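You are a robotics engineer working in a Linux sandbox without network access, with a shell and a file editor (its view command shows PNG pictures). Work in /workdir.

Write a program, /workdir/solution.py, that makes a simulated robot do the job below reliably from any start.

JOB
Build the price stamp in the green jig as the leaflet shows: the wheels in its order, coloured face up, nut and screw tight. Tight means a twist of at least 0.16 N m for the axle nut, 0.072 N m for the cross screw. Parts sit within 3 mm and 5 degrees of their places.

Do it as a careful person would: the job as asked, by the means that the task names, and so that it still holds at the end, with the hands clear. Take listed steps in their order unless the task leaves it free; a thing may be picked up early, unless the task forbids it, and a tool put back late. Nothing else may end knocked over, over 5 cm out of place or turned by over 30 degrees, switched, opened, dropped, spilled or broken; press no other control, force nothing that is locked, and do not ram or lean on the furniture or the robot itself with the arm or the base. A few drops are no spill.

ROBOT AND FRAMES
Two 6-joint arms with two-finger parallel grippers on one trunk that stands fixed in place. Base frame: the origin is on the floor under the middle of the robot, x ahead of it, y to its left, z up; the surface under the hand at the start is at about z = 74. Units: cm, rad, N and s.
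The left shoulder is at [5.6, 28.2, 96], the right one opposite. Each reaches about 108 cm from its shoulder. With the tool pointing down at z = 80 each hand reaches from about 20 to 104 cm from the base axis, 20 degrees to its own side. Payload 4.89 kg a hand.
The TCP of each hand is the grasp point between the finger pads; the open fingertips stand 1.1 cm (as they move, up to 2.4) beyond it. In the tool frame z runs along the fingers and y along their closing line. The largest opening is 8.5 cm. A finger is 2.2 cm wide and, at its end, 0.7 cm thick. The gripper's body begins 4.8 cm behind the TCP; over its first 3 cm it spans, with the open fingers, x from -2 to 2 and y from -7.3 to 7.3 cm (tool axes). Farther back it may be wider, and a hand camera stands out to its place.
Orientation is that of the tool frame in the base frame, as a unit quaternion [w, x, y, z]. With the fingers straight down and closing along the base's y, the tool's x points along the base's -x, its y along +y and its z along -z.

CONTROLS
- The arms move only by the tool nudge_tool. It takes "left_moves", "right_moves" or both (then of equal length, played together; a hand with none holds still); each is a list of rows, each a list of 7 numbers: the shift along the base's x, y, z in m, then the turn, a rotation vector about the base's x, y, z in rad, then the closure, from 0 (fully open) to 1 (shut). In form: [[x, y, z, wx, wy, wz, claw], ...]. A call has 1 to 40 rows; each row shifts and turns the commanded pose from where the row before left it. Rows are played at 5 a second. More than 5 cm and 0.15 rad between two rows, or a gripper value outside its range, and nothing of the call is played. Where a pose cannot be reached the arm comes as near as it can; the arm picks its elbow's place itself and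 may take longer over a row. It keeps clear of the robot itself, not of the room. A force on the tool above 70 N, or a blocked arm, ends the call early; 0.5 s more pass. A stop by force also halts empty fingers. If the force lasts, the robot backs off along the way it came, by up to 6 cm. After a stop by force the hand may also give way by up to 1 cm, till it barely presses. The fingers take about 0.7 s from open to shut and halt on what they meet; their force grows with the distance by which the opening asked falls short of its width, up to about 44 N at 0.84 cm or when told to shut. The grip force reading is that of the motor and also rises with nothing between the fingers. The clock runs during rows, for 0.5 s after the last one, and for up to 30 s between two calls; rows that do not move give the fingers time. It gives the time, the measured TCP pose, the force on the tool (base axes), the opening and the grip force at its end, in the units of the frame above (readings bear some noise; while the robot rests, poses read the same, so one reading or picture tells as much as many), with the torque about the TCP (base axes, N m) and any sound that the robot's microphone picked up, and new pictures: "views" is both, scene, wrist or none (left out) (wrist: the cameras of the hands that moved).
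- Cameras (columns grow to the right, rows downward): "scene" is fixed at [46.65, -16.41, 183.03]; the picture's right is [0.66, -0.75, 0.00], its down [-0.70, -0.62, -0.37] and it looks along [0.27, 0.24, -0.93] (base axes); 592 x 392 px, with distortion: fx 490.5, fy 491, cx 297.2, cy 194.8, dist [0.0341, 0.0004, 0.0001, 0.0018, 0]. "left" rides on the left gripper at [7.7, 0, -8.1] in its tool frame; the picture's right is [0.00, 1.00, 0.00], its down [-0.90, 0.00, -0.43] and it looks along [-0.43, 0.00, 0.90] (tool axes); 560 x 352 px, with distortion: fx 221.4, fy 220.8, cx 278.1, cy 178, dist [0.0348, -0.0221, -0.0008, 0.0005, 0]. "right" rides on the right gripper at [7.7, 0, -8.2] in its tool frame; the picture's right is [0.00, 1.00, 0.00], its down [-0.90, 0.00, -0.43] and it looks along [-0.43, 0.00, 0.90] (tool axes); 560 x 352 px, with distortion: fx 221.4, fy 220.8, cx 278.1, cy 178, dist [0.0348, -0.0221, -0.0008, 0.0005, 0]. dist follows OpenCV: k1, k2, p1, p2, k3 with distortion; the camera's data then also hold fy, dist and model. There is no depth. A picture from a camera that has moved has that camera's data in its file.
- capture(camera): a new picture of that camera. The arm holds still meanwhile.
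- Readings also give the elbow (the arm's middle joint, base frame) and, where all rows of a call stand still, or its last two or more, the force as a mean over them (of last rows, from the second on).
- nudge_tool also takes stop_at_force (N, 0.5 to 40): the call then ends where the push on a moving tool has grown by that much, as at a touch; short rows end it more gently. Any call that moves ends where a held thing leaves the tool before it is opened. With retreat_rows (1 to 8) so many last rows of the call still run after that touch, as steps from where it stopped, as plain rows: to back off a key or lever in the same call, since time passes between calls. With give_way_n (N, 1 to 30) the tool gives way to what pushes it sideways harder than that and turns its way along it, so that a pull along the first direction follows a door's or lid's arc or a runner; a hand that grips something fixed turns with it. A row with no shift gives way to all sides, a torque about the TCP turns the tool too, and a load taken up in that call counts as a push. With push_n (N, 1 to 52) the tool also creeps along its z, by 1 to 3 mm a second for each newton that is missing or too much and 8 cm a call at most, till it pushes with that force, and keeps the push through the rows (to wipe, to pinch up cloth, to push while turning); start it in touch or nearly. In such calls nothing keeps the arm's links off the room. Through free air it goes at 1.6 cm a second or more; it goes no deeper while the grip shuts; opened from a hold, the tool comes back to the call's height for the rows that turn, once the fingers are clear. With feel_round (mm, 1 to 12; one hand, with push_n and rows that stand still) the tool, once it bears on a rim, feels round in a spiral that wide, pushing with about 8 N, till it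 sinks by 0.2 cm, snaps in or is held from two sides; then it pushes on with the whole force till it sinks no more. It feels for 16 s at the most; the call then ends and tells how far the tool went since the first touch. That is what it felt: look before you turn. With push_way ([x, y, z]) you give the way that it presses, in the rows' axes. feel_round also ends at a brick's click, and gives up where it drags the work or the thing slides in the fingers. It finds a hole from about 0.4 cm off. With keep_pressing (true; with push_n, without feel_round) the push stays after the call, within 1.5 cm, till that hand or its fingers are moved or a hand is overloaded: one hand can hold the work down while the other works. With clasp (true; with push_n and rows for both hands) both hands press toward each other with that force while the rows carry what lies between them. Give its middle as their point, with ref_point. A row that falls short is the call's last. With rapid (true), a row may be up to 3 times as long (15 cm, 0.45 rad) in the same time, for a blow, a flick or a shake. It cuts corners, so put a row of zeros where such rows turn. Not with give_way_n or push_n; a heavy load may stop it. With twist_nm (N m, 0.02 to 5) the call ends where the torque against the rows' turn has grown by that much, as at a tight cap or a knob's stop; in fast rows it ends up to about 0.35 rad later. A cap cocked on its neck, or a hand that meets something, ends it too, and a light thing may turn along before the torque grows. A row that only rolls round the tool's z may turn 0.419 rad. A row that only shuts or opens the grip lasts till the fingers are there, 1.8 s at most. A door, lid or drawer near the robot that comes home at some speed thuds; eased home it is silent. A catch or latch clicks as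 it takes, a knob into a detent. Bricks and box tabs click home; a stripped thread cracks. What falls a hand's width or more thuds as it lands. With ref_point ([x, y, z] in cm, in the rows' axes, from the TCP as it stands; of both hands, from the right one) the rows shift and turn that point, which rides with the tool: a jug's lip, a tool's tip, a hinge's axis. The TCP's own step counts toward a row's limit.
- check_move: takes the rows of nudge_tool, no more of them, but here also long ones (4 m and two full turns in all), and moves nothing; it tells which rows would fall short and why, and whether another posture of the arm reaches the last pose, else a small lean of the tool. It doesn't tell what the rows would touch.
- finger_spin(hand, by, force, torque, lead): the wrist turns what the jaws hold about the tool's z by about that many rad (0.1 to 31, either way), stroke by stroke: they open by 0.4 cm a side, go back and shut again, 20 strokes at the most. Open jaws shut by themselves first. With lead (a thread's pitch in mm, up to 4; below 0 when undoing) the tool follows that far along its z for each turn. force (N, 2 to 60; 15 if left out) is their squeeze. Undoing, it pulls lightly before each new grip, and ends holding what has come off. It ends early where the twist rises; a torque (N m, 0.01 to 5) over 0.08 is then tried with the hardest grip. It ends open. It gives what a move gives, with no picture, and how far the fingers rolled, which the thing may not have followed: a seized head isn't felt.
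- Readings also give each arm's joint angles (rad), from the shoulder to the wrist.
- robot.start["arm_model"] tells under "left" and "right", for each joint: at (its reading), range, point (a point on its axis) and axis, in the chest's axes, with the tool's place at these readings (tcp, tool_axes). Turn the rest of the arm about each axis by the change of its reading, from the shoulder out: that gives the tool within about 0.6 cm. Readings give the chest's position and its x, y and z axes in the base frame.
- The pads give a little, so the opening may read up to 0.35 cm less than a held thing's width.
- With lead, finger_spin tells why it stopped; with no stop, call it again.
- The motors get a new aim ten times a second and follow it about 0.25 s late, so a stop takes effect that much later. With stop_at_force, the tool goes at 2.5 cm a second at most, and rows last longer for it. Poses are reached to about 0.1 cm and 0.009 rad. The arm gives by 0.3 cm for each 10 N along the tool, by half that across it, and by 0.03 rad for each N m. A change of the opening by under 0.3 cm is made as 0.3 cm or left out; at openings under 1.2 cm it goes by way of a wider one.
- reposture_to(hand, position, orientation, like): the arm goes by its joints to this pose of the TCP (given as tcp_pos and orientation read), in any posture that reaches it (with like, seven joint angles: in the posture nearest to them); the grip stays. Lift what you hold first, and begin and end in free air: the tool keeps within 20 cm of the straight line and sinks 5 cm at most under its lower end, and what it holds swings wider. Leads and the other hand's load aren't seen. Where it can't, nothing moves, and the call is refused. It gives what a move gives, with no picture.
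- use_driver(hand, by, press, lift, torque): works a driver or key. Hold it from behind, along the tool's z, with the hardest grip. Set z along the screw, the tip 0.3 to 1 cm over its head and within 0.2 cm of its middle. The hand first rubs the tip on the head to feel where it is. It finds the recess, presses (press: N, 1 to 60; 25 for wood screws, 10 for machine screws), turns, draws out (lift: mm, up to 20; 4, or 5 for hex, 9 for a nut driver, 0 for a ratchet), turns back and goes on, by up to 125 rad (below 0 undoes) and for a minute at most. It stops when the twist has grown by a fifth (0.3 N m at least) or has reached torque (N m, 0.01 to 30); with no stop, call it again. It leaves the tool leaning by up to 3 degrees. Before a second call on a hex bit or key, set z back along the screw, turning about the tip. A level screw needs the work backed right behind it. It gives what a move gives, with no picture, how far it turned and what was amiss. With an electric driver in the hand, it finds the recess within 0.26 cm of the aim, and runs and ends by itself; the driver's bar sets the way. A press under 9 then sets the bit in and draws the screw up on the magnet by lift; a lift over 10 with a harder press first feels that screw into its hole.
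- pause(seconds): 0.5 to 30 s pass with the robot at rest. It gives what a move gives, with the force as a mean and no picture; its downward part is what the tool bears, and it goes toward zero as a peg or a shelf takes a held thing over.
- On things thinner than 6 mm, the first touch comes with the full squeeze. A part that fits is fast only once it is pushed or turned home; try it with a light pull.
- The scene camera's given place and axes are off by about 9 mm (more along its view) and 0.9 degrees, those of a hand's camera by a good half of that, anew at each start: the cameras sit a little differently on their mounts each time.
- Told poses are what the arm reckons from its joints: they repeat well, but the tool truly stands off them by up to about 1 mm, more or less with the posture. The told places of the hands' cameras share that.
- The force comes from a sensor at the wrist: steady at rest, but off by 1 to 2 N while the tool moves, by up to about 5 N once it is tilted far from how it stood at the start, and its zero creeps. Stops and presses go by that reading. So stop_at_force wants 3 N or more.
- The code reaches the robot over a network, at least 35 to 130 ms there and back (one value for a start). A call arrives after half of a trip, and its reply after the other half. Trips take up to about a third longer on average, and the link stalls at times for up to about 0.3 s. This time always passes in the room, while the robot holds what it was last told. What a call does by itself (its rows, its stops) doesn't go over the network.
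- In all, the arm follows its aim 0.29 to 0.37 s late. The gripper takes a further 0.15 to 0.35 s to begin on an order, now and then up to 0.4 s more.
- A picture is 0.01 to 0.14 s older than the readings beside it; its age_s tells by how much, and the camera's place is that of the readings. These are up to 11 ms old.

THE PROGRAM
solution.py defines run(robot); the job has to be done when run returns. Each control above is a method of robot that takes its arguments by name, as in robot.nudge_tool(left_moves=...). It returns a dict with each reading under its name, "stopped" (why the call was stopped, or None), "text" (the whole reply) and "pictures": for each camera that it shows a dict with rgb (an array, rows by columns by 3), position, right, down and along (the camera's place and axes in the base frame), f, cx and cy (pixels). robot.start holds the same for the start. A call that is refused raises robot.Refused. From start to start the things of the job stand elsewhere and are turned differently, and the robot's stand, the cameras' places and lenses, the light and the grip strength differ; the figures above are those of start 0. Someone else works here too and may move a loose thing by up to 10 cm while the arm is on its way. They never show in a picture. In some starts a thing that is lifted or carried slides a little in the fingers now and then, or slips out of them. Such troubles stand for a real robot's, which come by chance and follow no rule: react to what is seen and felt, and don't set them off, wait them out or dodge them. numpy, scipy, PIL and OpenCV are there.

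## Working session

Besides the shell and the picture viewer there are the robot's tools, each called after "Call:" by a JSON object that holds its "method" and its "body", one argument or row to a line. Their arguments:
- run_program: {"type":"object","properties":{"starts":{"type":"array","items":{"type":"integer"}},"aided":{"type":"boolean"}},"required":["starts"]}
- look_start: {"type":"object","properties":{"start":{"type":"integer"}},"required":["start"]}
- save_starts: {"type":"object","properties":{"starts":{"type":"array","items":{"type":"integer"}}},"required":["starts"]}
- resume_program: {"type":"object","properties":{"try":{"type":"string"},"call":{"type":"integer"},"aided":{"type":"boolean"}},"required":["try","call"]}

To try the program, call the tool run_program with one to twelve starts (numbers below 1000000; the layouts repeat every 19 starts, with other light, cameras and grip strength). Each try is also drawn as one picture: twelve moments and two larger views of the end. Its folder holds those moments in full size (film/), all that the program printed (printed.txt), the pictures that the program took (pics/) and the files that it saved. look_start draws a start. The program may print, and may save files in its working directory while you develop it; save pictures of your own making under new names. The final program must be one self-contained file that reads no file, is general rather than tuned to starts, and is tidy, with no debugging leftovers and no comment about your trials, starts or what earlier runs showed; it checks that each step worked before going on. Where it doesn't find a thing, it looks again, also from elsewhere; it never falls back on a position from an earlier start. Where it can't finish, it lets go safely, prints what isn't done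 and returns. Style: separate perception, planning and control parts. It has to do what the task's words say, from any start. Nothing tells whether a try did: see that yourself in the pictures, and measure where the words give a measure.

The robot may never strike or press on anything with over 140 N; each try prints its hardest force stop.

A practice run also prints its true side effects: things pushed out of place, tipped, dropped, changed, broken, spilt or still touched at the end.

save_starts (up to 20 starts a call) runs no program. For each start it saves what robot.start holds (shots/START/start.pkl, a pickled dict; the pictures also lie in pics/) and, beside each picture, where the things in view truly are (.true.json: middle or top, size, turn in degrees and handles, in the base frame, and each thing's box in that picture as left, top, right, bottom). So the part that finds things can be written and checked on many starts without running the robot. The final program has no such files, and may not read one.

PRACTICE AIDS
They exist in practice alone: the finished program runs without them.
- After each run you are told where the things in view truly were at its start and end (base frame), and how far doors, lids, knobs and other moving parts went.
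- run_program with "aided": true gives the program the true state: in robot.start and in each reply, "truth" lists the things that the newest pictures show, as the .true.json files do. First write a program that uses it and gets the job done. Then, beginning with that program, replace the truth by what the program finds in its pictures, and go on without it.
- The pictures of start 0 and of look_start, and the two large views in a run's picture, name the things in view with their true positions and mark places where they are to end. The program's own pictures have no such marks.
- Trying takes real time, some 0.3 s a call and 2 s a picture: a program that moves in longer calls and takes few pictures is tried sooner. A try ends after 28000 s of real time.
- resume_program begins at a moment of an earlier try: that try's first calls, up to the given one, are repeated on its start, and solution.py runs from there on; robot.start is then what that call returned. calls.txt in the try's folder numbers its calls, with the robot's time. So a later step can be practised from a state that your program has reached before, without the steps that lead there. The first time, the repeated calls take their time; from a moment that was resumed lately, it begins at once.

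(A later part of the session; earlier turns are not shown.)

```bash
cd /workdir; cat dev/p5_finding.py dev/p5z_parts.py
```

```text
# ======================================================================================
# Perception: finding things
# ======================================================================================

# hue, its tolerance (degrees), and the least saturation
WHEEL_TINTS = ("red", "blue", "yellow")
TINTS = {"red": (3, 16, 0.35), "blue": (223, 25, 0.3), "yellow": (47, 10, 0.45), "brass": (42, 8, 0.5),
         "maroon": (3, 20, 0.25), "green": (148, 25, 0.28)}


def to_hsv(rgb):
    return np.moveaxis(cv2.cvtColor(np.float32(rgb).reshape(-1, 1, 3), cv2.COLOR_RGB2HSV).reshape(rgb.shape), -1, 0)


def coloured(rgb, margin):
    """Which pixels of a picture lie within the margin of a clear colour."""
    return ndimage.binary_dilation(to_hsv(rgb)[1] > 0.22, iterations=margin)


def hue_miss(hue, tint):
    return np.abs((hue - TINTS[tint][0] + 180) % 360 - 180)


def tinted(rgb, tint):
    """How well pixels match a tint, from 0 to 1."""
    _, width, least = TINTS[tint]
    hue, saturation, value = to_hsv(rgb)
    return (np.clip(2.5 - 2 * hue_miss(hue, tint) / width, 0, 1)
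            * np.clip(0.5 + 8 * (saturation * value / (value + 6) - least), 0, 1))


def clear_pixels(view, blockers=()):
    """1 where the picture shows neither the hand nor a blocker, else 0."""
    pixels = np.stack(np.meshgrid(*(np.arange(1.5, size, 4) for size in view.size)), -1)
    far = (view.eye + 200 * view.rays(pixels)).reshape(-1, 3)
    hidden = [body.hides(view.eye, far, 0.15) for body in (Body(hand_shape(round(view.opening, 1)), view.tool), *blockers)]
    clear = cv2.erode(np.float32(~np.any(hidden, 0)).reshape(pixels.shape[:2]), np.ones((2, 2)))
    clear = cv2.resize(clear, tuple(view.size), interpolation=cv2.INTER_NEAREST)
    clear[[0, -1]] = clear[:, [0, -1]] = 0
    return clear


class Plan:
    """A view laid flat on a level plane: rows run along the base's y, columns along its x."""

    def __init__(self, view, height, pitch=0.2, blockers=()):
        reach = 1.5 * (view.eye[2] - height)
        xs, ys = (np.arange(-reach, reach, pitch) + middle for middle in view.eye[:2])
        self.points = np.stack(np.broadcast_arrays(xs, ys[:, None], height), -1)
        pixels = view.project(self.points)
        valid = sample(clear_pixels(view, blockers), pixels) > 0.99
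        used = (ndimage.find_objects(np.uint8(valid)) or [np.s_[:9, :9]])[0]
        self.points, self.valid, self.pitch = self.points[used], valid[used], pitch
        self.rgb = sample(view.rgb, pixels[used])

    def cells(self, reach, yaw=0.0):
        """The x and y of a filter's cells, in axes turned by the yaw."""
        ticks = np.arange(-math.ceil(reach / self.pitch), math.ceil(reach / self.pitch) + 1) * self.pitch
        x, y = np.meshgrid(ticks, ticks)
        return x * math.cos(yaw) + y * math.sin(yaw), y * math.cos(yaw) - x * math.sin(yaw)

    def sightings(self, scores, yaws, least, apart=1.5):
        """The peaks of one score map for each yaw, as (score, pose)."""
        best, index = np.max(scores, 0), np.argmax(scores, 0)
        window = np.ones((2 * round(apart / self.pitch) + 1,) * 2)
        peaks = np.nonzero((best >= cv2.dilate(best, window)) & (best > least) & self.valid)
        return [(float(best[cell]), level_pose(self.points[cell], yaws[index[cell]])) for cell in zip(*peaks)]

    def outlines(self, shape, height, least, yaws):
        """Where edges run like those of the shape's level face at that height."""
        level = (abs(shape.points[:, 2] - height) < 0.01) & (abs(shape.tangents[:, 2]) < 0.01)
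        field = edge_field(self.rgb, 0.8, 2.0) * cv2.erode(np.float32(self.valid), np.ones((5, 5)))[..., None]
        reach, scores = math.ceil(abs(shape.points[level, :2]).max() * 1.1 / self.pitch), []
        for yaw in yaws:
            points, tangents = (vectors[level] @ rot(EZ * yaw).T for vectors in (shape.points, shape.tangents))
            columns, rows = np.round(points[:, :2].T / self.pitch).astype(int) + reach
            kernel = np.zeros((2 * reach + 1, 2 * reach + 1, 2))
            np.add.at(kernel, (rows, columns), doubled(tangents) / len(points))
            scores.append(sum(filtered(field[..., k], kernel[..., k]) for k in range(2)))
        return self.sightings(scores, yaws, least)

    def patches(self, match, outside, reach, least, yaws=(0.0,), border=0.8):
        """Where a patch matches and its border does not; outside(x, y) is the distance from its outline."""
        scores = []
        for yaw in yaws:
            distance = outside(*self.cells(reach + border, yaw))
            inner, outer = distance < 0, (distance > 0.25 * border) & (distance < 1.25 * border)
            scores.append(filtered(match * self.valid, inner / inner.sum() - outer / outer.sum()))
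        return self.sightings(scores, yaws, least)


def filtered(image, kernel):
    return cv2.filter2D(np.float32(image), -1, np.float32(kernel), borderType=cv2.BORDER_CONSTANT)


def strongest(sightings, count, apart=2.0):
    """The poses of the best sightings that lie apart from each other."""
    frames = []
    for _, frame in sorted(sightings, key=lambda sighting: -sighting[0]):
        if len(frames) < count and all(norm((frame - other)[:2, 3]) > apart for other in frames):
            frames.append(frame)
    return frames


def find_jig(views):
    """The jig's pose to about a centimetre, or None."""
    found = []
    for view in views:
        plan = Plan(view, TABLE + JIG_TOP, 0.4)
        seen = plan.patches(tinted(plan.rgb, "green"), lambda x, y: np.maximum(abs(x) - 9, abs(y) - 4.2), 10.5, 0.35,
                            np.radians(np.arange(0, 180, 6)), 1.6)
        for middle in strongest(seen, 2, 6):
            frames = [stepped(middle, [0, 0, -JIG_TOP, 0, 0, turn + half]) @ pose((-5, 0, 0))
                      for turn in (-0.1, -0.05, 0, 0.05, 0.1) for half in (0, math.pi)]
            for guess in best_guesses([view], JIG_SHAPE, frames, shift_grid(1.5, 0.25, (-1.2, -0.6, 0, 0.6, 1.2)), 2):
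                found.append(fit([view], JIG_SHAPE, guess, (1, 1, 1, 0.02, 0.02, 0.1)))
    best = max(found, key=lambda body: body.support, default=None)
    if best and best.support > 0.5:
        return level_pose((*best.frame[:2, 3], TABLE), yaw_of(best.frame))
    return None


def find_leaflet(views, jig):
    """The leaflet that stands behind the jig, or None."""
    frames = [stepped(jig, [5, 15, 0, 0, 0, turn]) for turn in np.radians(np.arange(-15, 16, 3))]
    shifts = np.array([(x, y, 0) for x in np.arange(-20, 20, 0.7) for y in np.arange(-7, 7, 0.7)]) @ jig[:3, :3].T
    guesses = best_guesses(views, LEAFLET_SHAPE, frames, shifts, 3, blur=2.0)
    best = max((fit(views, LEAFLET_SHAPE, guess, (2, 2, 0.3, 0.01, 0, 0.1), reaches=(5, 4, 3, 2, 2, 2))
                for guess in guesses), key=lambda body: body.support)
    return level_pose((*best.frame[:2, 3], TABLE), yaw_of(best.frame)) if best.support > 0.6 else None


def refit_leaflet(views, leaflet):
    guess = best_guesses(views, LEAFLET_SHAPE, [leaflet], shift_grid(2.5, 0.25), blur=1.5)[0]
    return fit(views, LEAFLET_SHAPE, guess, (1, 1, 0.03, 0.002, 0, 0.1), reaches=(6, 4, 3, 2, 2, 2)).frame


def read_wheel_order(views, leaflet):
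    """The colours of the wheels that the leaflet's steps call for, or None."""
    order = []
    for x, y in WHEEL_ICONS:
        icon, paper = (apply(leaflet @ SHEET, shift_grid(reach, reach / 4) + (x, y, 0)) for reach in (0.45, 2.0))
        colours = [sample(view.rgb, view.project(icon)).mean(0) / np.median(sample(view.rgb, view.project(paper)), 0)
                   for view in views if in_sight(view, paper).all()]
        if not colours:
            return None
        hue, saturation, _ = to_hsv(np.mean(colours, 0))
        tint = min(WHEEL_TINTS, key=lambda name: hue_miss(hue, name))
        if saturation < 0.15 or hue_miss(hue, tint) > 20:
            return None
        order.append(tint)
    return order


def find_wall(views, jig, outward, distances, blockers):
    """The wall in a direction from the jig, as (normal, offset), by the shade at its foot; or None."""
    normal = jig[:3, :3] @ outward
    points = (jig[:3, 3] + np.multiply.outer(distances, normal)[:, None]
              + np.multiply.outer(np.arange(-55, 55, 0.5), np.cross(EZ, normal)))
    total, count = np.zeros((2, len(distances)))
    for view in views:
        pixels = view.project(points)
        shade = ndimage.uniform_filter(np.log(sample(view.rgb, pixels).mean(2) + 5), (3, 9))
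        ridge = (np.roll(shade, 8, 0) + np.roll(shade, -8, 0)) / 2 - shade
        valid = ndimage.minimum_filter(sample(clear_pixels(view, blockers), pixels), (19, 9), mode="constant") > 0.99
        total += np.sum(np.clip(ridge, -0.1, 0.1) * valid, 1)
        count += np.sum(valid, 1)
    strength = total / (count + 50)
    return (normal, jig[:3, 3] @ normal + distances[strength.argmax()]) if strength.max() > 0.03 else None


# ======================================================================================
# Perception: the loose parts
# ======================================================================================

class Kind:
    """A kind of part: its model, how it may lie, and how it shows in pictures."""
    floors = (0.0, TRAY_FLOOR)
    at_rest, anchor = np.eye(4), np.zeros(3)
    spread = (0.5, 0.5, 0.5, 0, 0, 0.2)
    reach, distance, least_support = 0.8, 22.0, 0.55
    measures = (shift_scores,)
    upright = None  # for a thing that lies but is used standing: its standing model, in its lying frame

    def __init__(self, name, shape):
        self.name, self.shape = name, shape

    def sightings(self, view, blockers):
        """Scored rough poses of the anchor of what might be such a part."""
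        raise NotImplementedError

    def seed(self, frame):
        return level_pose((*apply(frame, self.anchor)[:2], TABLE + self.floors[0]), yaw_of(frame))

    def rests(self, seed):
        """The poses worth trying for a rough one."""
        return [stepped(seed, [0, 0, 0, 0, 0, turn]) for turn in (-0.1, 0, 0.1)]

    def likeness(self, views, frame, blockers):
        """How well the colours suit the part, from 0 to 1."""
        return 1.0

    def refit(self, views, frame, blockers, spread=None):
        body = fit(views, self.shape, frame, spread or self.spread, blockers=blockers)
        body.support *= self.likeness(views, body.frame, blockers)
        return body

    def examine(self, views, seed, blockers):
        """The part's best fit near a rough pose; its support tells whether it is there."""
        shifts = shift_grid(self.reach, self.reach / 4, np.array(self.floors) - self.floors[0])
        guesses = best_guesses(views, self.shape, self.rests(seed), shifts, 2, blockers, measures=self.measures)
        return max((self.refit(views, guess, blockers) for guess in guesses), key=lambda body: body.support)

    def grounded(self, views, frame, blockers):
        """The fit with the part on the nearest of its floors, unless it clearly lies on something else."""
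        gap = min((TABLE + floor - frame[2, 3] for floor in self.floors), key=abs)
        if abs(gap) > 0.3:
            return self.refit(views, frame, blockers)
        return self.refit(views, shifted(frame, EZ * gap), blockers, (0.5, 0.5, 0, 0, 0, 0.2))


def colours_at(views, points, blockers):
    """The colours that the views show at the points, and how bright these are for their pictures."""
    found = [sample(view.rgb, view.project(points))[in_sight(view, points, blockers)] for view in views]
    return np.vstack(found), np.concatenate([rgb.max(1) / view.brightness for rgb, view in zip(found, views)])


def all_but_jig(blockers):
    """Coloured parts can be made out even where they lie on the jig."""
    return [body for body in blockers if body.shape is not JIG_SHAPE]


def mean_or_zero(values):
    return float(np.mean(values)) if len(values) else 0.0


class Plate(Kind):
    """A bare metal part, known by its outline alone."""
    least_support = 0.68

    def __init__(self, name, shape, floors):
        super().__init__(name, shape)
        self.floors = floors

    def sightings(self, view, blockers):
        plan = Plan(view, TABLE + self.floors[0] + PLATE, 0.28, blockers)
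        return [(score, shifted(frame, -EZ * PLATE))
                for score, frame in plan.outlines(self.shape, PLATE, 0.2, np.radians(np.arange(0, 360, 7.5)))]


class Disc(Kind):
    """A round part with a face of one colour."""

    def __init__(self, name, shape, tint, radius):
        super().__init__(name, shape)
        self.tint, self.radius, self.height = tint, radius, shape.corners[:, 2].max()

    def match(self, rgb, brightness):
        return tinted(rgb, self.tint) * (np.clip(5 * (brightness - 0.7), 0, 1) if self.tint == "red" else 1)

    def sightings(self, view, blockers):
        plan = Plan(view, TABLE + self.floors[0] + self.height, 0.2, all_but_jig(blockers))
        match = self.match(plan.rgb, plan.rgb.max(2) / view.brightness)
        seen = plan.patches(match, lambda x, y: np.hypot(x, y) - self.radius, self.radius, 0.3)
        return [(score, shifted(frame, -EZ * self.height)) for score, frame in seen]

    def rests(self, seed):
        return [stepped(seed, [0, 0, 0, 0, 0, turn]) for turn in (0, 0.2, 0.4)]

    def face_and_ground(self, views, frame, blockers):
        """The colours on a ring on the face, and on one round the part."""
        return [colours_at(views, apply(frame, at_height(circle(radius), z)), blockers)
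                for radius, z in ((self.radius / 2 + 0.25, self.height), (self.radius + 0.8, self.height / 2))]

    def likeness(self, views, frame, blockers):
        face, ground = (mean_or_zero(self.match(*colours)) for colours in self.face_and_ground(views, frame, blockers))
        return float(np.clip(1.4 * (face - ground), 0, 1))


class Spacer(Disc):
    """A white ring, brighter than all round it."""
    floors = (PEG_TOP, TRAY_FLOOR, 0.0)

    def match(self, rgb, brightness):
        return np.clip(4 * (brightness - 1.05), 0, 1) * (to_hsv(rgb)[1] < 0.2)

    def likeness(self, views, frame, blockers):
        shares = []
        for view in views:
            face, ground = self.face_and_ground([view], frame, blockers)
            if len(face[1]) and len(ground[1]):
                darker = np.mean(ground[1] < 0.92 * np.median(face[1]))
                shares.append(min(1.0, 1.3 * np.mean(self.match(*face))) * min(1.0, 1.1 * darker) ** 2)
        return mean_or_zero(shares)


class HandleBlock(Kind):
    """The block rests on its edge and its knob, or flat where something props the knob."""
    at_rest = pose((0, 0, 0.49), rot(EY * rad(17.7)))
    spread = (0.5, 0.5, 0.5, 0.05, 0.15, 0.15)
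    floors = (0.0,)
    reach, anchor = 1.2, np.array([5.6, 0, 3.08])

    @staticmethod
    def match(rgb, brightness):
        return tinted(rgb, "maroon") * np.clip(5 * (1.25 - brightness), 0, 1)

    def sightings(self, view, blockers):
        plan = Plan(view, TABLE + 2.0, 0.3, all_but_jig(blockers))
        match = self.match(plan.rgb, plan.rgb.max(2) / view.brightness)
        return plan.patches(match, lambda x, y: 1.3 * (np.hypot(x / 2.2, y / 1.3) - 1), 3.0, 0.35,
                            np.radians(np.arange(0, 180, 15)))

    def rests(self, seed):
        frames = []
        for turn, lean in itertools.product(range(0, 360, 12), (6, 17)):
            axes = seed[:3, :3] @ rot(EZ * rad(turn)) @ rot(EY * rad(lean))
            frames.append(pose((*(seed[:3, 3] - axes @ self.anchor)[:2], TABLE + 1.6 * math.sin(rad(lean))), axes))
        return frames

    def likeness(self, views, frame, blockers):
        knob = apply(frame, shift_grid(0.6, 0.3) + self.anchor + (0.6, 0, 0))
        return min(1.0, 1.5 * mean_or_zero(self.match(*colours_at(views, knob, blockers))))

    def grounded(self, views, frame, blockers):
        return self.refit(views, frame, blockers)


class Screw(Kind):
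    """The screw lies on its head's rim and its tip, a small grey speck on a plain ground."""
    reach, distance, least_support = 0.6, 17.5, 0.45
    measures = (shift_scores, detail_scores)
    upright = Body(SCREW_SHAPE, SCREW_AT_REST)

    def sightings(self, view, blockers):
        plan = Plan(view, TABLE + 0.55, 0.12, blockers)
        smooth = cv2.GaussianBlur(plan.rgb, (0, 0), 1.0)
        shade = np.log(smooth.mean(2) + 10)
        rods = [np.uint8((abs(y) < 0.07) & (abs(x) < 1.6))
                for x, y in (plan.cells(1.6, yaw) for yaw in np.radians(np.arange(0, 180, 15)))]
        # Whatever a rod longer than the screw fits into is ground, rim or tool.
        floor = np.max([cv2.morphologyEx(shade, cv2.MORPH_OPEN, rod) for rod in rods], 0)
        ceiling = np.min([cv2.morphologyEx(shade, cv2.MORPH_CLOSE, rod) for rod in rods], 0)
        match = np.where(coloured(smooth, 2), 0, np.minimum(ceiling - floor, 0.3))
        near_colour = cv2.GaussianBlur(np.float32(coloured(smooth, 2)), (0, 0), 4)
        seen = plan.patches(match * (1 - near_colour) ** 4, lambda x, y: np.hypot(x, y) - 0.8, 0.8, 0.03)
        return [(score, shifted(frame, -EZ * 0.55)) for score, frame in seen]

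    def rests(self, seed):
        return [level_pose((*seed[:2, 3], TABLE), turn) for turn in np.radians(np.arange(0, 360, 15))]

    def likeness(self, views, frame, blockers):
        """Bare steel, with nothing but plain ground or wood close round it."""
        around = apply(frame, at_height(circle(1.0) * (1.45, 1.0), 0.33))
        along = apply(frame @ SCREW_AT_REST, np.outer(np.linspace(0.2, SCREW - 0.1, 9), EZ))
        shares = []
        for view in views:
            (rgb, ring), (steel, body) = (colours_at([view], points, blockers) for points in (around, along))
            ring = ring[to_hsv(rgb)[1] < 0.22] if len(ring) else ring
            if len(ring) > 8 and len(body):
                ground = np.median(ring)
                plain = np.mean(abs(np.log(ring / ground)) < 0.22)
                stands_out = min(1.0, np.mean(abs(body - ground)) / ground / 0.1)
                shares.append(plain ** 3 * stands_out * np.mean((to_hsv(steel)[1] < 0.2) & (body > 0.35 * ground)))
        return min(1.0, 1.15 * mean_or_zero(shares))

    def refit(self, views, frame, blockers, spread=None):
        """Its edges are too faint to pull on, so the best pose close by is searched for."""
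        turns = [stepped(frame, [0, 0, 0, 0, 0, turn]) for turn in (-0.14, -0.07, 0, 0.07, 0.14)]
        frame = best_guesses(views, self.shape, turns, shift_grid(0.16, 0.04), 1, blockers, measures=self.measures)[0]
        body = fit(views, self.shape, frame, (0,) * 6, blockers=blockers, reaches=(1.5,))
        covered = np.mean([detail_scores(view, self.shape, frame, np.zeros((1, 3)), blockers) for view in views])
        body.support = (body.support + covered) / 2 * self.likeness(views, frame, blockers)
        return body


class Screwdriver(Kind):
    """A stubby driver whose black handle has a red neck and a red end."""
    spread = (0.5, 0.5, 0.3, 0, 0.03, 0.15)
    reach, distance, least_support = 1.2, 24.0, 0.5
    anchor = np.array([2.0, 0, 1.6])
    upright = Body(DRIVER_SHAPE, DRIVER_AT_REST)

    def sightings(self, view, blockers):
        plan = Plan(view, TABLE + 2.4, 0.3, all_but_jig(blockers))
        red, black = tinted(plan.rgb, "red"), np.clip(4 - 5 * plan.rgb.max(2) / view.brightness, 0, 1)
        both = np.minimum(*(cv2.blur(np.float32(match), (21, 21)) for match in (red, black * (1 - red)))) > 0.04
        return plan.patches(np.maximum(red, black) * both, lambda x, y: np.maximum(abs(x) - 2.4, abs(y) - 1.6), 3.0, 0.35,
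                            np.radians(np.arange(0, 180, 15)))

    def rests(self, seed):
        return [level_pose((*seed[:2, 3], TABLE), yaw_of(seed) + turn) @ pose((-self.anchor[0], 0, 0))
                for turn in np.radians(np.arange(0, 360, 12))]

    def likeness(self, views, frame, blockers):
        (neck, _), (_, grip) = (colours_at(views, apply(frame, shift_grid(0.3, 0.15) + (x, 0, z)), blockers)
                                for x, z in ((0.0, 2.65), (2.2, 3.3)))
        return min(1.0, 1.5 * mean_or_zero(tinted(neck, "red")), 1.5 * mean_or_zero(grip < 0.8)) if len(neck) else 0.0


AXLE_PLATE = Plate("axle plate", AXLE_SHAPE, (0.0, TRAY_FLOOR))
HANDLE_BLOCK = HandleBlock("handle block", BLOCK_SHAPE)
WHEELS = {tint: Disc(f"{tint} wheel", WHEEL_SHAPE, tint, 1.73) for tint in WHEEL_TINTS}
SPACER_RING = Spacer("spacer", SPACER_SHAPE, None, 1.3)
COVER_PLATE = Plate("cover plate", COVER_SHAPE, (PEG_TOP, TRAY_FLOOR, 0.0))
AXLE_NUT = Disc("axle nut", NUT_SHAPE, "brass", 1.4)
CROSS_SCREW = Screw("cross screw", LYING_SCREW_SHAPE)
SCREWDRIVER = Screwdriver("screwdriver", LYING_DRIVER_SHAPE)


def confirmed(sightings):
    """The sightings, each with the scores of the best others at its place added."""
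    scores = np.array([score for score, _ in sightings])
    places = np.array([frame[:2, 3] for _, frame in sightings])
    return [(score + np.sort(scores[np.linalg.norm(places - frame[:2, 3], axis=1) < 0.9])[-4:].sum(), frame)
            for score, frame in sightings]


def candidates(kind, views, blockers, within, count=12):
    """Fits at the places within the work area where the views suggest such a part, the likeliest first."""
    seen = [(score, frame) for view in views for score, frame in kind.sightings(view, blockers) if within(frame[:3, 3])]
    bodies = []
    for seed in strongest(confirmed(seen), count):
        showing = [view for view in views if in_sight(view, seed[None, :3, 3], blockers)[0]]
        nearest = sorted(showing, key=lambda view: norm(view.eye - seed[:3, 3]))[:3]
        if nearest:
            bodies.append(kind.examine(nearest, seed, blockers))
    return sorted(bodies, key=lambda body: -body.support)


def refit_held(view, load):
    """The held part's pose in the tool frame; it may have slid or swung between the pads."""
    if load.shape in (SCREW_SHAPE, LYING_SCREW_SHAPE):
        slides = np.array([(x, y, 0) for x in np.arange(-0.6, 0.62, 0.04) for y in np.arange(-0.12, 0.14, 0.04)])
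        guess = best_guesses([view], load.shape, [view.tool @ load.frame], slides @ view.tool[:3, :3].T)[0]
        return fit([view], load.shape, inverse(view.tool) @ guess, (0.05, 0.05, 0, 0, 0, 0), held=True, reaches=(1.5,) * 3)
    steady = fit([view], load.shape, load.frame, (0.2, 0.2, 0.01, 0.01, 0.01, 0.03), held=True)
    pads = pose((0, 0, fingertip(view.opening) - 0.4))
    swung = [view.tool @ stepped(pads, [0, 0, 0, 0, angle, 0]) @ inverse(pads) @ load.frame
             for angle in np.radians(np.arange(-24, 25, 6))]
    slides = np.array([(x, 0, z) for x in np.arange(-0.9, 1, 0.15) for z in np.arange(-0.3, 1.3, 0.15)])
    guesses = best_guesses([view], load.shape, swung, slides @ view.tool[:3, :3].T, 2)
    free = max((fit([view], load.shape, inverse(view.tool) @ guess, (0.2, 0.2, 0.2, 0.08, 0.08, 0.05), held=True)
                for guess in guesses), key=lambda body: body.support)
    return free if free.support > steady.support + 0.1 else steady


def refit_placed(views, part, rise, blockers):
    """The pose of a part that was let go; it may have caught up to that far above its place, and lean."""
    spread = (0.2, 0.2, 0.2, 0.03, 0.03, 0.1)
    placed = fit(views, part.shape, part.frame, spread, blockers=blockers)
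    if placed.support > 0.8:
        return placed
    frames = [stepped(part.frame, [0, 0, 0, x, y, 0]) for x in (-0.12, -0.06, 0, 0.06, 0.12) for y in (-0.06, 0, 0.06)]
    guesses = best_guesses(views, part.shape, frames, shift_grid(0.4, 0.2, np.arange(0, rise + 0.3, 0.2)), 3, blockers)
    caught = max((fit(views, part.shape, guess, spread, blockers=blockers) for guess in guesses),
                 key=lambda body: body.support)
    return caught if caught.support > placed.support + 0.05 else placed


def clutter_points(near_views, far_views, middle, blockers, reach=7.5, pitch=0.3):
    """Points over the table that look coloured or black in all near views and in most far ones."""
    points = shift_grid(reach, pitch, np.arange(0.6, 4.1, 1.3 * pitch)) + (*middle[:2], TABLE)
    hits, misses = np.zeros((2, len(points)))
    for view, weight in [*((view, 9) for view in near_views), *((view, 1) for view in far_views)]:
        if "solid" not in view.cache:
            _, saturation, value = to_hsv(cv2.GaussianBlur(view.rgb, (0, 0), 0.7))
            solid = (saturation * value / (value + 6) > 0.23) | (value < 0.33 * view.brightness)
            view.cache["solid"] = np.float32(solid)
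        shown = in_sight(view, view.eye + 3 * (points - view.eye), blockers)
        solid = sample(view.cache["solid"], view.project(points)) > 0.3
        hits, misses = hits + (shown & solid), misses + weight * (shown & ~solid)
        points, hits, misses = (values[misses < 3] for values in (points, hits, misses))
        if not len(points):
            break
    return points[(hits >= 2) & (hits > 3 * misses)]
```

```bash
cd /workdir; cat dev/p0_geometry.py dev/p1_camera.py dev/p2_solids.py dev/p3_models.py dev/p4_fitting.py
```

```text
import contextlib
import functools
import itertools
import math
from dataclasses import dataclass

import cv2
import numpy as np
from scipy import ndimage
from scipy.spatial import cKDTree
from scipy.spatial.distance import cdist
from scipy.spatial.transform import Rotation

# ======================================================================================
# Geometry (cm, rad; poses are 4x4 matrices)
# ======================================================================================

EX, EY, EZ = np.eye(3)
DOWN = np.diag([-1.0, 1.0, -1.0])
rad = math.radians


def rot(vector):
    return cv2.Rodrigues(np.asarray(vector, float))[0]


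def rotvec(matrix):
    return Rotation.from_matrix(matrix).as_rotvec()


def pose(position=(0, 0, 0), rotation=np.eye(3)):
    out = np.eye(4)
    out[:3, :3], out[:3, 3] = rotation, position
    return out


def inverse(frame):
    return pose(-frame[:3, :3].T @ frame[:3, 3], frame[:3, :3].T)


def apply(frame, points):
    return np.asarray(points, float) @ frame[:3, :3].T + frame[:3, 3]


def shifted(frame, shift):
    """The frame moved along the base's axes."""
    return pose(frame[:3, 3] + shift, frame[:3, :3])


def stepped(frame, step):
    """The frame moved and turned in its own axes by [x, y, z, wx, wy, wz]."""
    return frame @ pose(step[:3], rot(step[3:]))


def level_pose(position, yaw=0.0):
    return pose(position, rot(EZ * yaw))


def yaw_of(frame):
    return math.atan2(frame[1, 0], frame[0, 0])


def lean_of(frame):
    return math.acos(min(1.0, frame[2, 2]))


def wrap(angle):
    return (angle + math.pi) % (2 * math.pi) - math.pi


def norm(vector):
    return float(np.linalg.norm(vector))


def unit(vectors):
    return vectors / np.maximum(np.linalg.norm(vectors, axis=-1, keepdims=True), 1e-9)


def tool_axes(heading=0.0, tilt=0.0):
    """Fingers down, the camera behind them; tilt swings the fingertips toward the heading."""
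    return rot(EZ * heading) @ rot(EY * -tilt) @ DOWN


# ======================================================================================
# Perception: cameras
# ======================================================================================

class Mount:
    """Where a hand's camera sits on its tool, as told and as calibrated, and its white balance."""

    def __init__(self, tool, picture):
        axes = tool[:3, :3].T @ camera_axes(picture)
        self.told = pose(tool[:3, :3].T @ (picture["position"] - tool[:3, 3]), axes)
        self.true = self.told.copy()
        rgb = np.asarray(picture["rgb"], np.float32)[:len(picture["rgb"]) // 2] + 1
        self.balance = 1 / np.median(rgb / rgb.mean(2, keepdims=True), axis=(0, 1))


def camera_axes(picture):
    u, _, vt = np.linalg.svd(np.column_stack([picture[k] for k in ("right", "down", "along")]))
    return u @ vt


class View:
    """A picture with its lens and the pose of the tool that carried the camera."""

    def __init__(self, picture, mount, tcp, opening):
        self.rgb = np.asarray(picture["rgb"], np.float32) * mount.balance
        self.mount, self.opening = mount, opening
        self.tool = pose(tcp, camera_axes(picture) @ mount.told[:3, :3].T)
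        self.focal = np.array([picture["f"], picture.get("fy", picture["f"])], float)
        self.centre = np.array([picture["cx"], picture["cy"]], float)
        self.dist = np.array(picture.get("dist", np.zeros(5)), float)
        self.size = np.array(self.rgb.shape[1::-1])
        self.brightness = float(np.median(self.rgb[:self.size[1] * 2 // 3:4, ::4]))
        self.cache = {}

    @property
    def camera(self):
        return self.tool @ self.mount.true

    @property
    def eye(self):
        return self.camera[:3, 3]

    def project(self, points):
        """Pixels of base-frame points; far outside the picture for those out of sight."""
        local = apply(inverse(self.camera), points)
        depth = np.maximum(local[..., 2], 1e-3)
        x, y = local[..., 0] / depth, local[..., 1] / depth
        r2 = x * x + y * y
        k1, k2, p1, p2, k3 = self.dist
        gain = 1 + r2 * (k1 + r2 * (k2 + r2 * k3))
        bent = np.stack([x * gain + 2 * p1 * x * y + p2 * (r2 + 2 * x * x),
                         y * gain + p1 * (r2 + 2 * y * y) + 2 * p2 * x * y], -1)
        limit = 1.3 * np.sum((self.size / 2 / self.focal) ** 2)
        return np.where((r2 < limit)[..., None], bent * self.focal + self.centre, -1000.0)

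    def rays(self, pixels):
        pixels = np.asarray(pixels, float)
        lens = np.array([[self.focal[0], 0, self.centre[0]], [0, self.focal[1], self.centre[1]], [0, 0, 1]])
        flat = cv2.undistortPointsIter(pixels.reshape(-1, 1, 2), lens, self.dist, None, None,
                                       (cv2.TERM_CRITERIA_COUNT, 20, 0)).reshape(pixels.shape)
        return unit(np.concatenate([flat, np.ones_like(flat[..., :1])], -1) @ self.camera[:3, :3].T)

    def on_plane(self, pixels, height):
        rays = self.rays(pixels)
        return self.eye + rays * ((height - self.eye[2]) / np.minimum(rays[..., 2], -1e-3))[..., None]


def sample(image, pixels, method=cv2.INTER_LINEAR):
    """The image's values at an array of pixels."""
    flat = pixels.reshape(-1, 2).astype(np.float32)
    rows = np.concatenate([flat, np.zeros((-len(flat) % 512, 2), np.float32)]).reshape(-1, 512, 2)
    values = cv2.remap(image, rows, None, method, borderMode=cv2.BORDER_REPLICATE)
    return values.reshape(-1, *image.shape[2:])[:len(flat)].reshape(pixels.shape[:-1] + image.shape[2:])


# ======================================================================================
# Perception: solid models and their outlines
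# ======================================================================================

def circle(radius, x=0.0, y=0.0, sides=24):
    angles = np.arange(sides) * 2 * math.pi / sides
    return np.column_stack([x + radius * np.cos(angles), y + radius * np.sin(angles)])


def rounded_square(power):
    return circle(1) / np.sum(abs(circle(1)) ** power, 1, keepdims=True) ** (1 / power)


def rectangle(x0, x1, y0, y1):
    return np.array([[x0, y0], [x1, y0], [x1, y1], [x0, y1]], float)


def tongue(radius, length):
    """A half disc round the origin, drawn out along x to a square end."""
    angles = np.linspace(math.pi / 2, 3 * math.pi / 2, 13)
    arc = radius * np.column_stack([np.cos(angles), np.sin(angles)])
    return np.vstack([arc, [[length, -radius], [length, radius]]])


def at_height(outline, z):
    return np.column_stack([outline, np.full(len(outline), z)])


class Lines:
    """Straight pieces, each between two faces, cut into evenly spread sample points."""

    def __init__(self, starts, ends, normals_a, normals_b, crease, spacing):
        counts = np.maximum(1, np.round(np.linalg.norm(ends - starts, axis=1) / spacing)).astype(int)
        index = np.repeat(np.arange(len(starts)), counts)
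        share = np.concatenate([(np.arange(n) + 0.5) / n for n in counts])[:, None]
        self.points = starts[index] * (1 - share) + ends[index] * share
        self.tangents = unit(ends - starts)[index]
        self.normals_a, self.normals_b, self.crease = normals_a[index], normals_b[index], crease[index]

    def drawn(self, eye):
        """Which samples lie on a silhouette or on a sharp edge that faces the eye."""
        sight = eye - self.points
        a, b = (np.sum(sight * normals, 1) > 0 for normals in (self.normals_a, self.normals_b))
        return (a != b) | (a & b & self.crease)


class Solid:
    """A convex body between two counter-clockwise rings of corners, the upper one last."""

    def __init__(self, lower, upper, rims=(True, True), spacing=0.2, beneath=None):
        self.corners = np.vstack([lower, upper])
        count = len(lower)
        next_lower, next_upper = np.roll(lower, -1, 0), np.roll(upper, -1, 0)
        sides = unit(np.cross(next_lower - lower, upper - lower))
        up = unit(np.cross(lower - lower.mean(0), next_lower - lower.mean(0)).sum(0))
        self.normals = np.vstack([sides, -up, up])
        self.offsets = np.sum(self.normals * np.vstack([lower, lower[0], upper[0]]), 1)
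        before = np.roll(sides, 1, 0)
        pieces = [(lower, upper, before, sides, np.sum(before * sides, 1) < 0.7)]
        for shown, ring, after, cap in zip(rims, (lower, upper), (next_lower, next_upper), (-up, up)):
            if shown:
                pieces.append((ring, after, sides, np.tile(cap, (count, 1)), np.ones(count, bool)))
        if beneath:
            pieces.append((lower, next_lower, sides, beneath.normals[:count], np.zeros(count, bool)))
        self.lines = Lines(*(np.concatenate(column) for column in zip(*pieces)), spacing)

    def depth(self, points):
        """How far points lie inside (negative outside)."""
        return (self.offsets - points @ self.normals.T).min(-1)

    def hides(self, eye, points, margin=-0.02):
        """Whether the sight line to each point passes through the body grown by the margin."""
        room = self.offsets + margin - self.normals @ eye
        rate = (points - eye) @ self.normals.T
        with np.errstate(divide="ignore", invalid="ignore"):
            cut = room / rate
        enter = np.where(rate < 0, cut, 0).max(1)
        leave = np.where(rate > 0, cut, 1).min(1)
        return enter < np.minimum(leave, 1)


def prism(outline, z0, z1, **options):
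    return Solid(at_height(outline, z0), at_height(outline, z1), **options)


def turned(profile, frame=np.eye(4), section=circle(1), spacing=0.2, rims=(0, -1)):
    """A lathed body round the frame's z, from its (height, radius) pairs; the rings listed in rims show as lines."""
    rings = [apply(frame, at_height(section * radius, z)) for z, radius in profile]
    solids = [None]
    for i, (lower, upper) in enumerate(itertools.pairwise(rings)):
        shown = (i in rims, i == len(rings) - 2 and -1 in rims)
        solids.append(Solid(lower, upper, shown, spacing, None if i in rims else solids[-1]))
    return solids[1:]


def marking(outline, z, spacing=0.2, frame=np.eye(4)):
    """A closed line on a face that looks along the frame's z: a hole's rim, or a print's border."""
    ring = apply(frame, at_height(outline, z))
    ups = np.tile(frame[:3, 2], (len(ring), 1))
    return Lines(ring, np.roll(ring, -1, 0), ups, ups, np.ones(len(ring), bool), spacing)


class Shape:
    """A thing's model: convex bodies, and lines on them."""

    def __init__(self, solids, markings=()):
        self.solids = list(solids)
        self.lines = [solid.lines for solid in self.solids] + list(markings)
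        self.points = np.vstack([lines.points for lines in self.lines])
        self.tangents = np.vstack([lines.tangents for lines in self.lines])
        self.corners = np.vstack([solid.corners for solid in self.solids])

    def depth(self, points):
        return np.max([solid.depth(points) for solid in self.solids], 0)

    def hides(self, eye, points, margin=-0.02):
        return np.any([solid.hides(eye, points, margin) for solid in self.solids], 0)

    def outline(self, eye):
        """The indices of the sample points that an eye in the shape's frame sees as edges."""
        index = np.flatnonzero(np.concatenate([lines.drawn(eye) for lines in self.lines]))
        return index[~self.hides(eye, self.points[index])]
# ======================================================================================
# Perception: the things' models. Origins lie at the bottom, on the axis of the axle where
# a part has one, and x runs from the axle toward the handle.
# ======================================================================================

TABLE = 74.0
TRAY_FLOOR, PEG_TOP = 0.5, 1.3
JIG_TOP = 0.95
PLATE = 0.38
AXLE = 8.5
BLOCK_X, BLOCK = 4.3, 6.15
WHEEL, SPACER, COVER, NUT = 0.9, 0.4, 0.38, 1.4
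COVER_SEAT = 6.6
SCREW, SHANK = 1.78, 1.42
PAN_HEAD = [(SHANK, 0.45), (SHANK + 0.2, 0.45), (SHANK + 0.31, 0.39), (SCREW, 0.28)]
SCREW_AT_REST = pose((0, 0, 0.33), rot(EY * rad(80))) @ pose((0, 0, -SCREW / 2))
DRIVER_SHAFT = [(0, 0.05), (0.43, 0.26), (4.27, 0.26)]
DRIVER_HANDLE = [(4.27, 1.16), (4.5, 1.42), (5.37, 1.32), (6.32, 1.67), (7.83, 1.75), (8.55, 1.78), (9.07, 1.38), (9.38, 0.77)]
DRIVER_AT_REST = pose((0, 0, 1.23), rot(EY * rad(84.5))) @ pose((0, 0, -4.75))
ALONG_X = np.array([[0.0, 1, 0], [0, 0, 1], [1, 0, 0]]).T
SHEET = pose((0, 0, 0.45), rot(EX * rad(60)))
WHEEL_ICONS = [(11.0, 26.3), (19.1, 26.3), (-13.2, 17.45), (-5.1, 17.45), (2.95, 17.45)]
KNOB = [(1.6, 0.9), (2.4, 0.68), (3.4, 0.56), (4.6, 0.93), (5.8, 1.36), (6.8, 1.35), (7.6, 1.11), (7.9, 0.6)]

JIG_SHAPE = Shape(
    [prism(rectangle(-4, 14, -4.2, 4.2), 0, JIG_TOP), prism(rectangle(9.35, 10.27, -1.18, 1.18), JIG_TOP, 2.95)],
    [marking(rectangle(-2.45, 7.06, -2.45, 2.45), 1.18), marking(tongue(1.595, 6.2), 1.18)]
    + [marking(circle(0.39, x, y, 12), 0.93) for x in (-3.17, 13.24) for y in (-3.32, 3.32)])
AXLE_SHAPE = Shape(
    [prism(tongue(1.5, 6.1), 0, PLATE), *turned([(PLATE, 0.4), (AXLE - 0.2, 0.4), (AXLE, 0.3)])]
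    + [prism(circle(0.25, x, 0, 12), PLATE, 1.2) for x in (3.5, 5.1)])
BLOCK_SHAPE = Shape(
    [prism(rectangle(-1.6, 1.6, -1.3, 1.3), 0, BLOCK), *turned(KNOB, pose((0, 0, 3.08), ALONG_X))],
    [marking(circle(0.24, sides=12), BLOCK)])
WHEEL_SHAPE = Shape([prism(circle(2.06, sides=10) @ rot(EZ * math.pi / 2)[:2, :2], 0, WHEEL)],
                    [marking(circle(1.73), WHEEL), marking(circle(0.46), WHEEL)])
SPACER_SHAPE = Shape([prism(circle(1.3, sides=36), 0, SPACER)], [marking(circle(0.45), SPACER)])
COVER_SHAPE = Shape([prism(tongue(1.5, 6.1), 0, COVER)],
                    [marking(circle(0.44), COVER), marking(circle(0.29, BLOCK_X, 0, 16), COVER)])
NUT_SHAPE = Shape([prism(circle(1.37, sides=36), 0.4, NUT), prism(circle(0.7), 0, 0.4, rims=(False, False))],
                  [marking(circle(0.45), NUT)])
SCREW_SHAPE, LYING_SCREW_SHAPE = (
    Shape(turned([(0, 0.2), (SHANK, 0.2)], frame, spacing=0.08) + turned(PAN_HEAD, frame, spacing=0.08, rims=(0,)),
          [marking(circle(0.27), SCREW, 0.08, frame)]) for frame in (np.eye(4), SCREW_AT_REST))
DRIVER_SHAPE, LYING_DRIVER_SHAPE = (
    Shape(turned(DRIVER_SHAFT, frame, spacing=0.1) + turned(DRIVER_HANDLE, frame, rounded_square(2.5) * (0.95, 1), rims=(2, 5)))
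    for frame in (np.eye(4), DRIVER_AT_REST))
LEAFLET_SHAPE = Shape([Solid(*(apply(SHEET, at_height(rectangle(-21, 21, 0, 30), z)) for z in (-0.05, 0)), spacing=0.6)])
EASEL_SHAPE = Shape([Solid(at_height(rectangle(-21, 21, 0, 19.5), 0), at_height(rectangle(-21, 21, 14.9, 15.2), 26.5),
                           spacing=2)])


def fingertip(opening):
    """How far the fingertips stand beyond the TCP; the fingers swing on links."""
    return math.sqrt(5.75 ** 2 - (opening / 2 - 0.57) ** 2) - 3.33


@functools.lru_cache(maxsize=256)
def hand_shape(opening):
    """The pads, links and palm in the tool frame."""
    half, tip = opening / 2, fingertip(opening)
    solids = [prism(rectangle(-3.1, 3.1, -3.8, 3.8), -14, -6.4)]
    for side in (-1, 1):
        def ring(width, inner, outer, z):
            return at_height(rectangle(-width, width, *sorted((side * inner, side * outer))), z)
        solids += [Solid(ring(1.1, half, half + 0.75, tip - 3.75), ring(1.1, half, half + 0.7, tip)),
                   Solid(ring(0.75, half + 0.5, half + 1.6, tip - 4.4), ring(0.75, half + 0.5, half + 1.2, tip - 0.5)),
                   Solid(ring(1.95, 0.7, 7.0, -8.0), ring(1.95, half + 0.1, half + 3.0, tip - 4.4))]
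    return Shape(solids)


# ======================================================================================
# Perception: fitting models to the edges in pictures
# ======================================================================================

@dataclass(eq=False)
class Body:
    """A shape at a pose: in the base frame, or in the tool frame while it is held."""
    shape: Shape
    frame: np.ndarray
    support: float = 0.0

    @property
    def points(self):
        return apply(self.frame, self.shape.points)

    @property
    def middle(self):
        return apply(self.frame, (self.shape.corners.min(0) + self.shape.corners.max(0)) / 2)

    def hides(self, eye, points, margin):
        back = inverse(self.frame)
        return self.shape.hides(apply(back, eye), apply(back, points), margin)


def in_sight(view, points, blockers=()):
    """Which points lie in the picture, with neither the fingers nor a blocker before them."""
    pixels = view.project(points)
    seen = np.all((pixels > 4) & (pixels < view.size - 5), 1)
    for body in (Body(hand_shape(round(view.opening, 1)), view.tool), *blockers):
        seen[seen] = ~body.hides(view.eye, points[seen], 0.06)
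    return seen


def seen_outline(view, shape, frame, blockers=()):
    """The outline's points and tangents that the view shows, in the shape's frame."""
    index = shape.outline(apply(inverse(frame), view.eye))
    index = index[in_sight(view, apply(frame, shape.points[index]), blockers)]
    return shape.points[index], shape.tangents[index]


def pixel_tangents(view, points, tangents):
    pixels = view.project(points)
    return pixels, unit(view.project(points + 0.02 * tangents) - pixels)


def edge_field(rgb, blur, floor=3.0):
    """Per pixel, a vector at twice the edge's angle, near unit length on clear edges."""
    gx, gy = (cv2.Sobel(rgb, cv2.CV_32F, *order, scale=0.125) for order in ((1, 0), (0, 1)))
    xx, yy, xy = (cv2.GaussianBlur(np.sum(product, 2), (0, 0), blur) for product in (gx * gx, gy * gy, gx * gy))
    return np.dstack([yy - xx, -2 * xy]) / (xx + yy + floor ** 2)[..., None]


def doubled(directions):
    x, y = directions[..., 0], directions[..., 1]
    return np.stack([x * x - y * y, 2 * x * y], -1)


def shift_scores(view, shape, frame, shifts, blockers=(), blur=0.8):
    """How well the outline lies on edges for each shift of the frame, from -1 to 1."""
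    points, tangents = seen_outline(view, shape, frame, blockers)
    if len(points) < 8:
        return np.zeros(len(shifts))
    stride = 1 + len(points) // 150
    points, tangents = apply(frame, points[::stride]), tangents[::stride] @ frame[:3, :3].T
    directions = doubled(pixel_tangents(view, points, tangents)[1])
    if blur not in view.cache:
        view.cache[blur] = edge_field(view.rgb, blur)
    found = sample(view.cache[blur], view.project(points + shifts[:, None]))
    return np.sum(found * directions, 2).mean(1)


def detail_scores(view, shape, frame, shifts, blockers=(), blur=0.8):
    """How much of the colourless fine detail round a small shape its silhouette covers for each shift, from 0 to 1."""
    if "detail" not in view.cache:
        grey = np.clip(view.rgb.mean(2), 0, 255)
        detail = np.minimum(abs(np.log((grey + 10) / (cv2.medianBlur(np.uint8(grey), 11) + np.float32(10)))), 0.4)
        view.cache["detail"] = detail * ~coloured(cv2.GaussianBlur(view.rgb, (0, 0), blur), 1)
    body = Body(shape, frame)
    if not in_sight(view, body.middle[None], blockers)[0]:
        return np.zeros(len(shifts))
    centre = view.project(body.middle)
    around = centre + shift_grid(round(1.4 * view.focal[0] / norm(view.eye - body.middle)), 1)[:, :2]
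    inside = around[body.hides(view.eye, view.eye + 100 * view.rays(around), 0.02)]
    found = sample(view.cache["detail"], inside + (view.project(body.middle + shifts) - centre)[:, None])
    return found.mean(1) / max(0.05, np.sort(sample(view.cache["detail"], around))[-len(inside):].mean())


def shift_grid(reach, step, heights=(0.0,)):
    ticks = np.arange(-round(reach / step), round(reach / step) + 1) * step
    return np.array([(x, y, z) for x in ticks for y in ticks for z in heights])


def best_guesses(views, shape, frames, shifts, count=1, blockers=(), blur=0.8, measures=(shift_scores,)):
    """The best shift of each frame; the best few of these."""
    ranked = []
    for frame in frames:
        scores = sum(measure(view, shape, frame, shifts, blockers, blur) for view in views for measure in measures)
        ranked.append((scores.max(), shifted(frame, shifts[scores.argmax()])))
    return [frame for _, frame in sorted(ranked, key=lambda entry: -entry[0])[:count]]


def nearest_edges(view, points, tangents, reach):
    """For each outline point: the edge pixel next to it, the outline's normal, and a weight."""
    pixels, along = pixel_tangents(view, points, tangents)
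    across = along[:, ::-1] * (-1, 1)
    offsets = np.arange(-reach - 1, reach + 1.01, 0.25)
    comb = pixels[:, None] + offsets[:, None] * across[:, None]
    profile = sum(sample(view.rgb, comb + k * along[:, None], cv2.INTER_CUBIC) for k in (-1, 0, 1)) / 3
    slope = np.linalg.norm(profile[:, 4:] - profile[:, :-4], axis=2)
    before, middle, after, offsets = slope[:, :-2], slope[:, 1:-1], slope[:, 2:], offsets[3:-3]
    merit = ((middle >= before) & (middle > after)) * np.minimum(middle, 25) * np.exp(-1.4 * (offsets / reach) ** 2)
    best = merit.argmax(1)
    a, b, c, merit = (values[np.arange(len(points)), best] for values in (before, middle, after, merit))
    offset = offsets[best] + 0.25 * np.clip(0.5 * (a - c) / np.minimum(a - 2 * b + c, -1e-6), -1, 1)
    return pixels + across * offset[:, None], across, np.where(merit > 0, np.clip((b - 3) / 10, 0, 1), 0)


def offset_between(frame, other):
    """The step that takes the frame to the other."""
    relative = inverse(frame) @ other
    return np.concatenate([relative[:3, 3], rotvec(relative[:3, :3])])


def robust_step(jacobian, misses, weights, scale, spread, strayed):
    """A least-squares step that plays down outliers and is tied to a prior."""
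    prior = (0.5 / np.maximum(spread, 1e-5)) ** 2
    step = np.zeros(len(prior))
    for _ in range(4):
        trust = weights / (1 + ((misses - jacobian @ step) / scale) ** 2)
        step = np.linalg.solve(jacobian.T @ (jacobian * trust[:, None]) + np.diag(prior),
                               jacobian.T @ (trust * misses) - prior * strayed)
    return step


def pose_jacobian(view, frame, points, across):
    """How the points' pixels move across the outline with each of the frame's six steps."""
    pixels = view.project(apply(frame, points))
    moved = view.project(np.array([apply(stepped(frame, step), points) for step in np.eye(6) * 1e-4]))
    return np.sum((moved - pixels) * across, 2).T / 1e-4


def fit(views, shape, frame, spread, held=False, blockers=(), prior=None, reaches=(3, 2, 2, 1.5, 1.5, 1.5)):
    """Pulls the shape onto the edges near it; spread bounds each of its frame's six steps."""
    prior = frame if prior is None else prior
    for reach in reaches:
        rows = []
        for view in views:
            place = view.tool @ frame if held else frame
            points, tangents = seen_outline(view, shape, place, blockers)
            if len(points) >= 8:
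                edges, across, weights = nearest_edges(view, apply(place, points), tangents @ place[:3, :3].T, reach)
                misses = np.sum((edges - view.project(apply(place, points))) * across, 1)
                rows.append((pose_jacobian(view, place, points, across), misses, weights))
        if not rows:
            return Body(shape, frame)
        jacobian, misses, weights = (np.concatenate(column) for column in zip(*rows))
        step = robust_step(jacobian, misses, weights, reach / 4, np.array(spread), offset_between(prior, frame))
        frame = stepped(frame, step)
    return Body(shape, frame, float(np.mean(np.minimum(2 * weights, 1) * (np.abs(misses) < 0.7))))


def mount_step(views, frame, marks, spread, prior):
    """One step for the camera's mount and the jig's pose, from (points, pixels, normals, weights) per view."""
    mount, rows = views[0].mount, []
    start = mount.true
    for view, (points, pixels, across, weights) in zip(views, marks):
        world = apply(frame, points)
        here, by_mount = view.project(world), []
        for step in np.eye(6) * 1e-4:
            mount.true = stepped(start, step)
            by_mount.append(np.sum((view.project(world) - here) * across, 1) / 1e-4)
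        mount.true = start
        rows.append((np.column_stack([pose_jacobian(view, frame, points, across), *by_mount]),
                     np.sum((pixels - here) * across, 1), weights))
    jacobian, misses, weights = (np.concatenate(column) for column in zip(*rows))
    strayed = np.concatenate([offset_between(prior, frame), offset_between(mount.told, start)])
    scale = max(0.35, float(np.median(np.abs(misses))))
    step = robust_step(jacobian, misses, weights, scale, np.array([*spread, 1, 1, 1, 0.02, 0.02, 0.02]), strayed)
    mount.true = stepped(start, step[6:])
    return stepped(frame, step[:6])


def calibrate(views, frame):
    """Finds the camera's true mount, and the jig with it, from varied views of the jig."""
    turns = [stepped(frame, [0, 0, 0, 0, 0, angle]) for angle in (-0.04, 0, 0.04)]
    shifts, spread, prior = shift_grid(2.4, 0.24, (-1.2, -0.6, 0, 0.6, 1.2)), (3, 3, 0.004, 0, 0, 0.2), frame
    guesses = [best_guesses([view], JIG_SHAPE, turns, shifts, blur=1.3)[0] for view in views]
    alone = [fit([view], JIG_SHAPE, guess, (1, 1, 1, 0.02, 0.02, 0.05)) for view, guess in zip(views, guesses)]
    marks = []
    for view, body in zip(views, alone):
        points, tangents = seen_outline(view, JIG_SHAPE, body.frame)
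        pixels, along = pixel_tangents(view, apply(body.frame, points), tangents @ body.frame[:3, :3].T)
        marks.append((points, pixels, along[:, ::-1] * (-1, 1), np.full(len(points), body.support ** 2)))
    for _ in range(6):
        frame = mount_step(views, frame, marks, spread, prior)
    for reach in (2.5, 2, 1.5, 1.5, 1.5):
        outlines = [seen_outline(view, JIG_SHAPE, frame) for view in views]
        marks = [(points, *nearest_edges(view, apply(frame, points), tangents @ frame[:3, :3].T, reach))
                 for view, (points, tangents) in zip(views, outlines)]
        frame = mount_step(views, frame, marks, spread, prior)
    return fit(views, JIG_SHAPE, frame, (0.1, 0.1, 0, 0, 0, 0.01), reaches=(1.5,))
```

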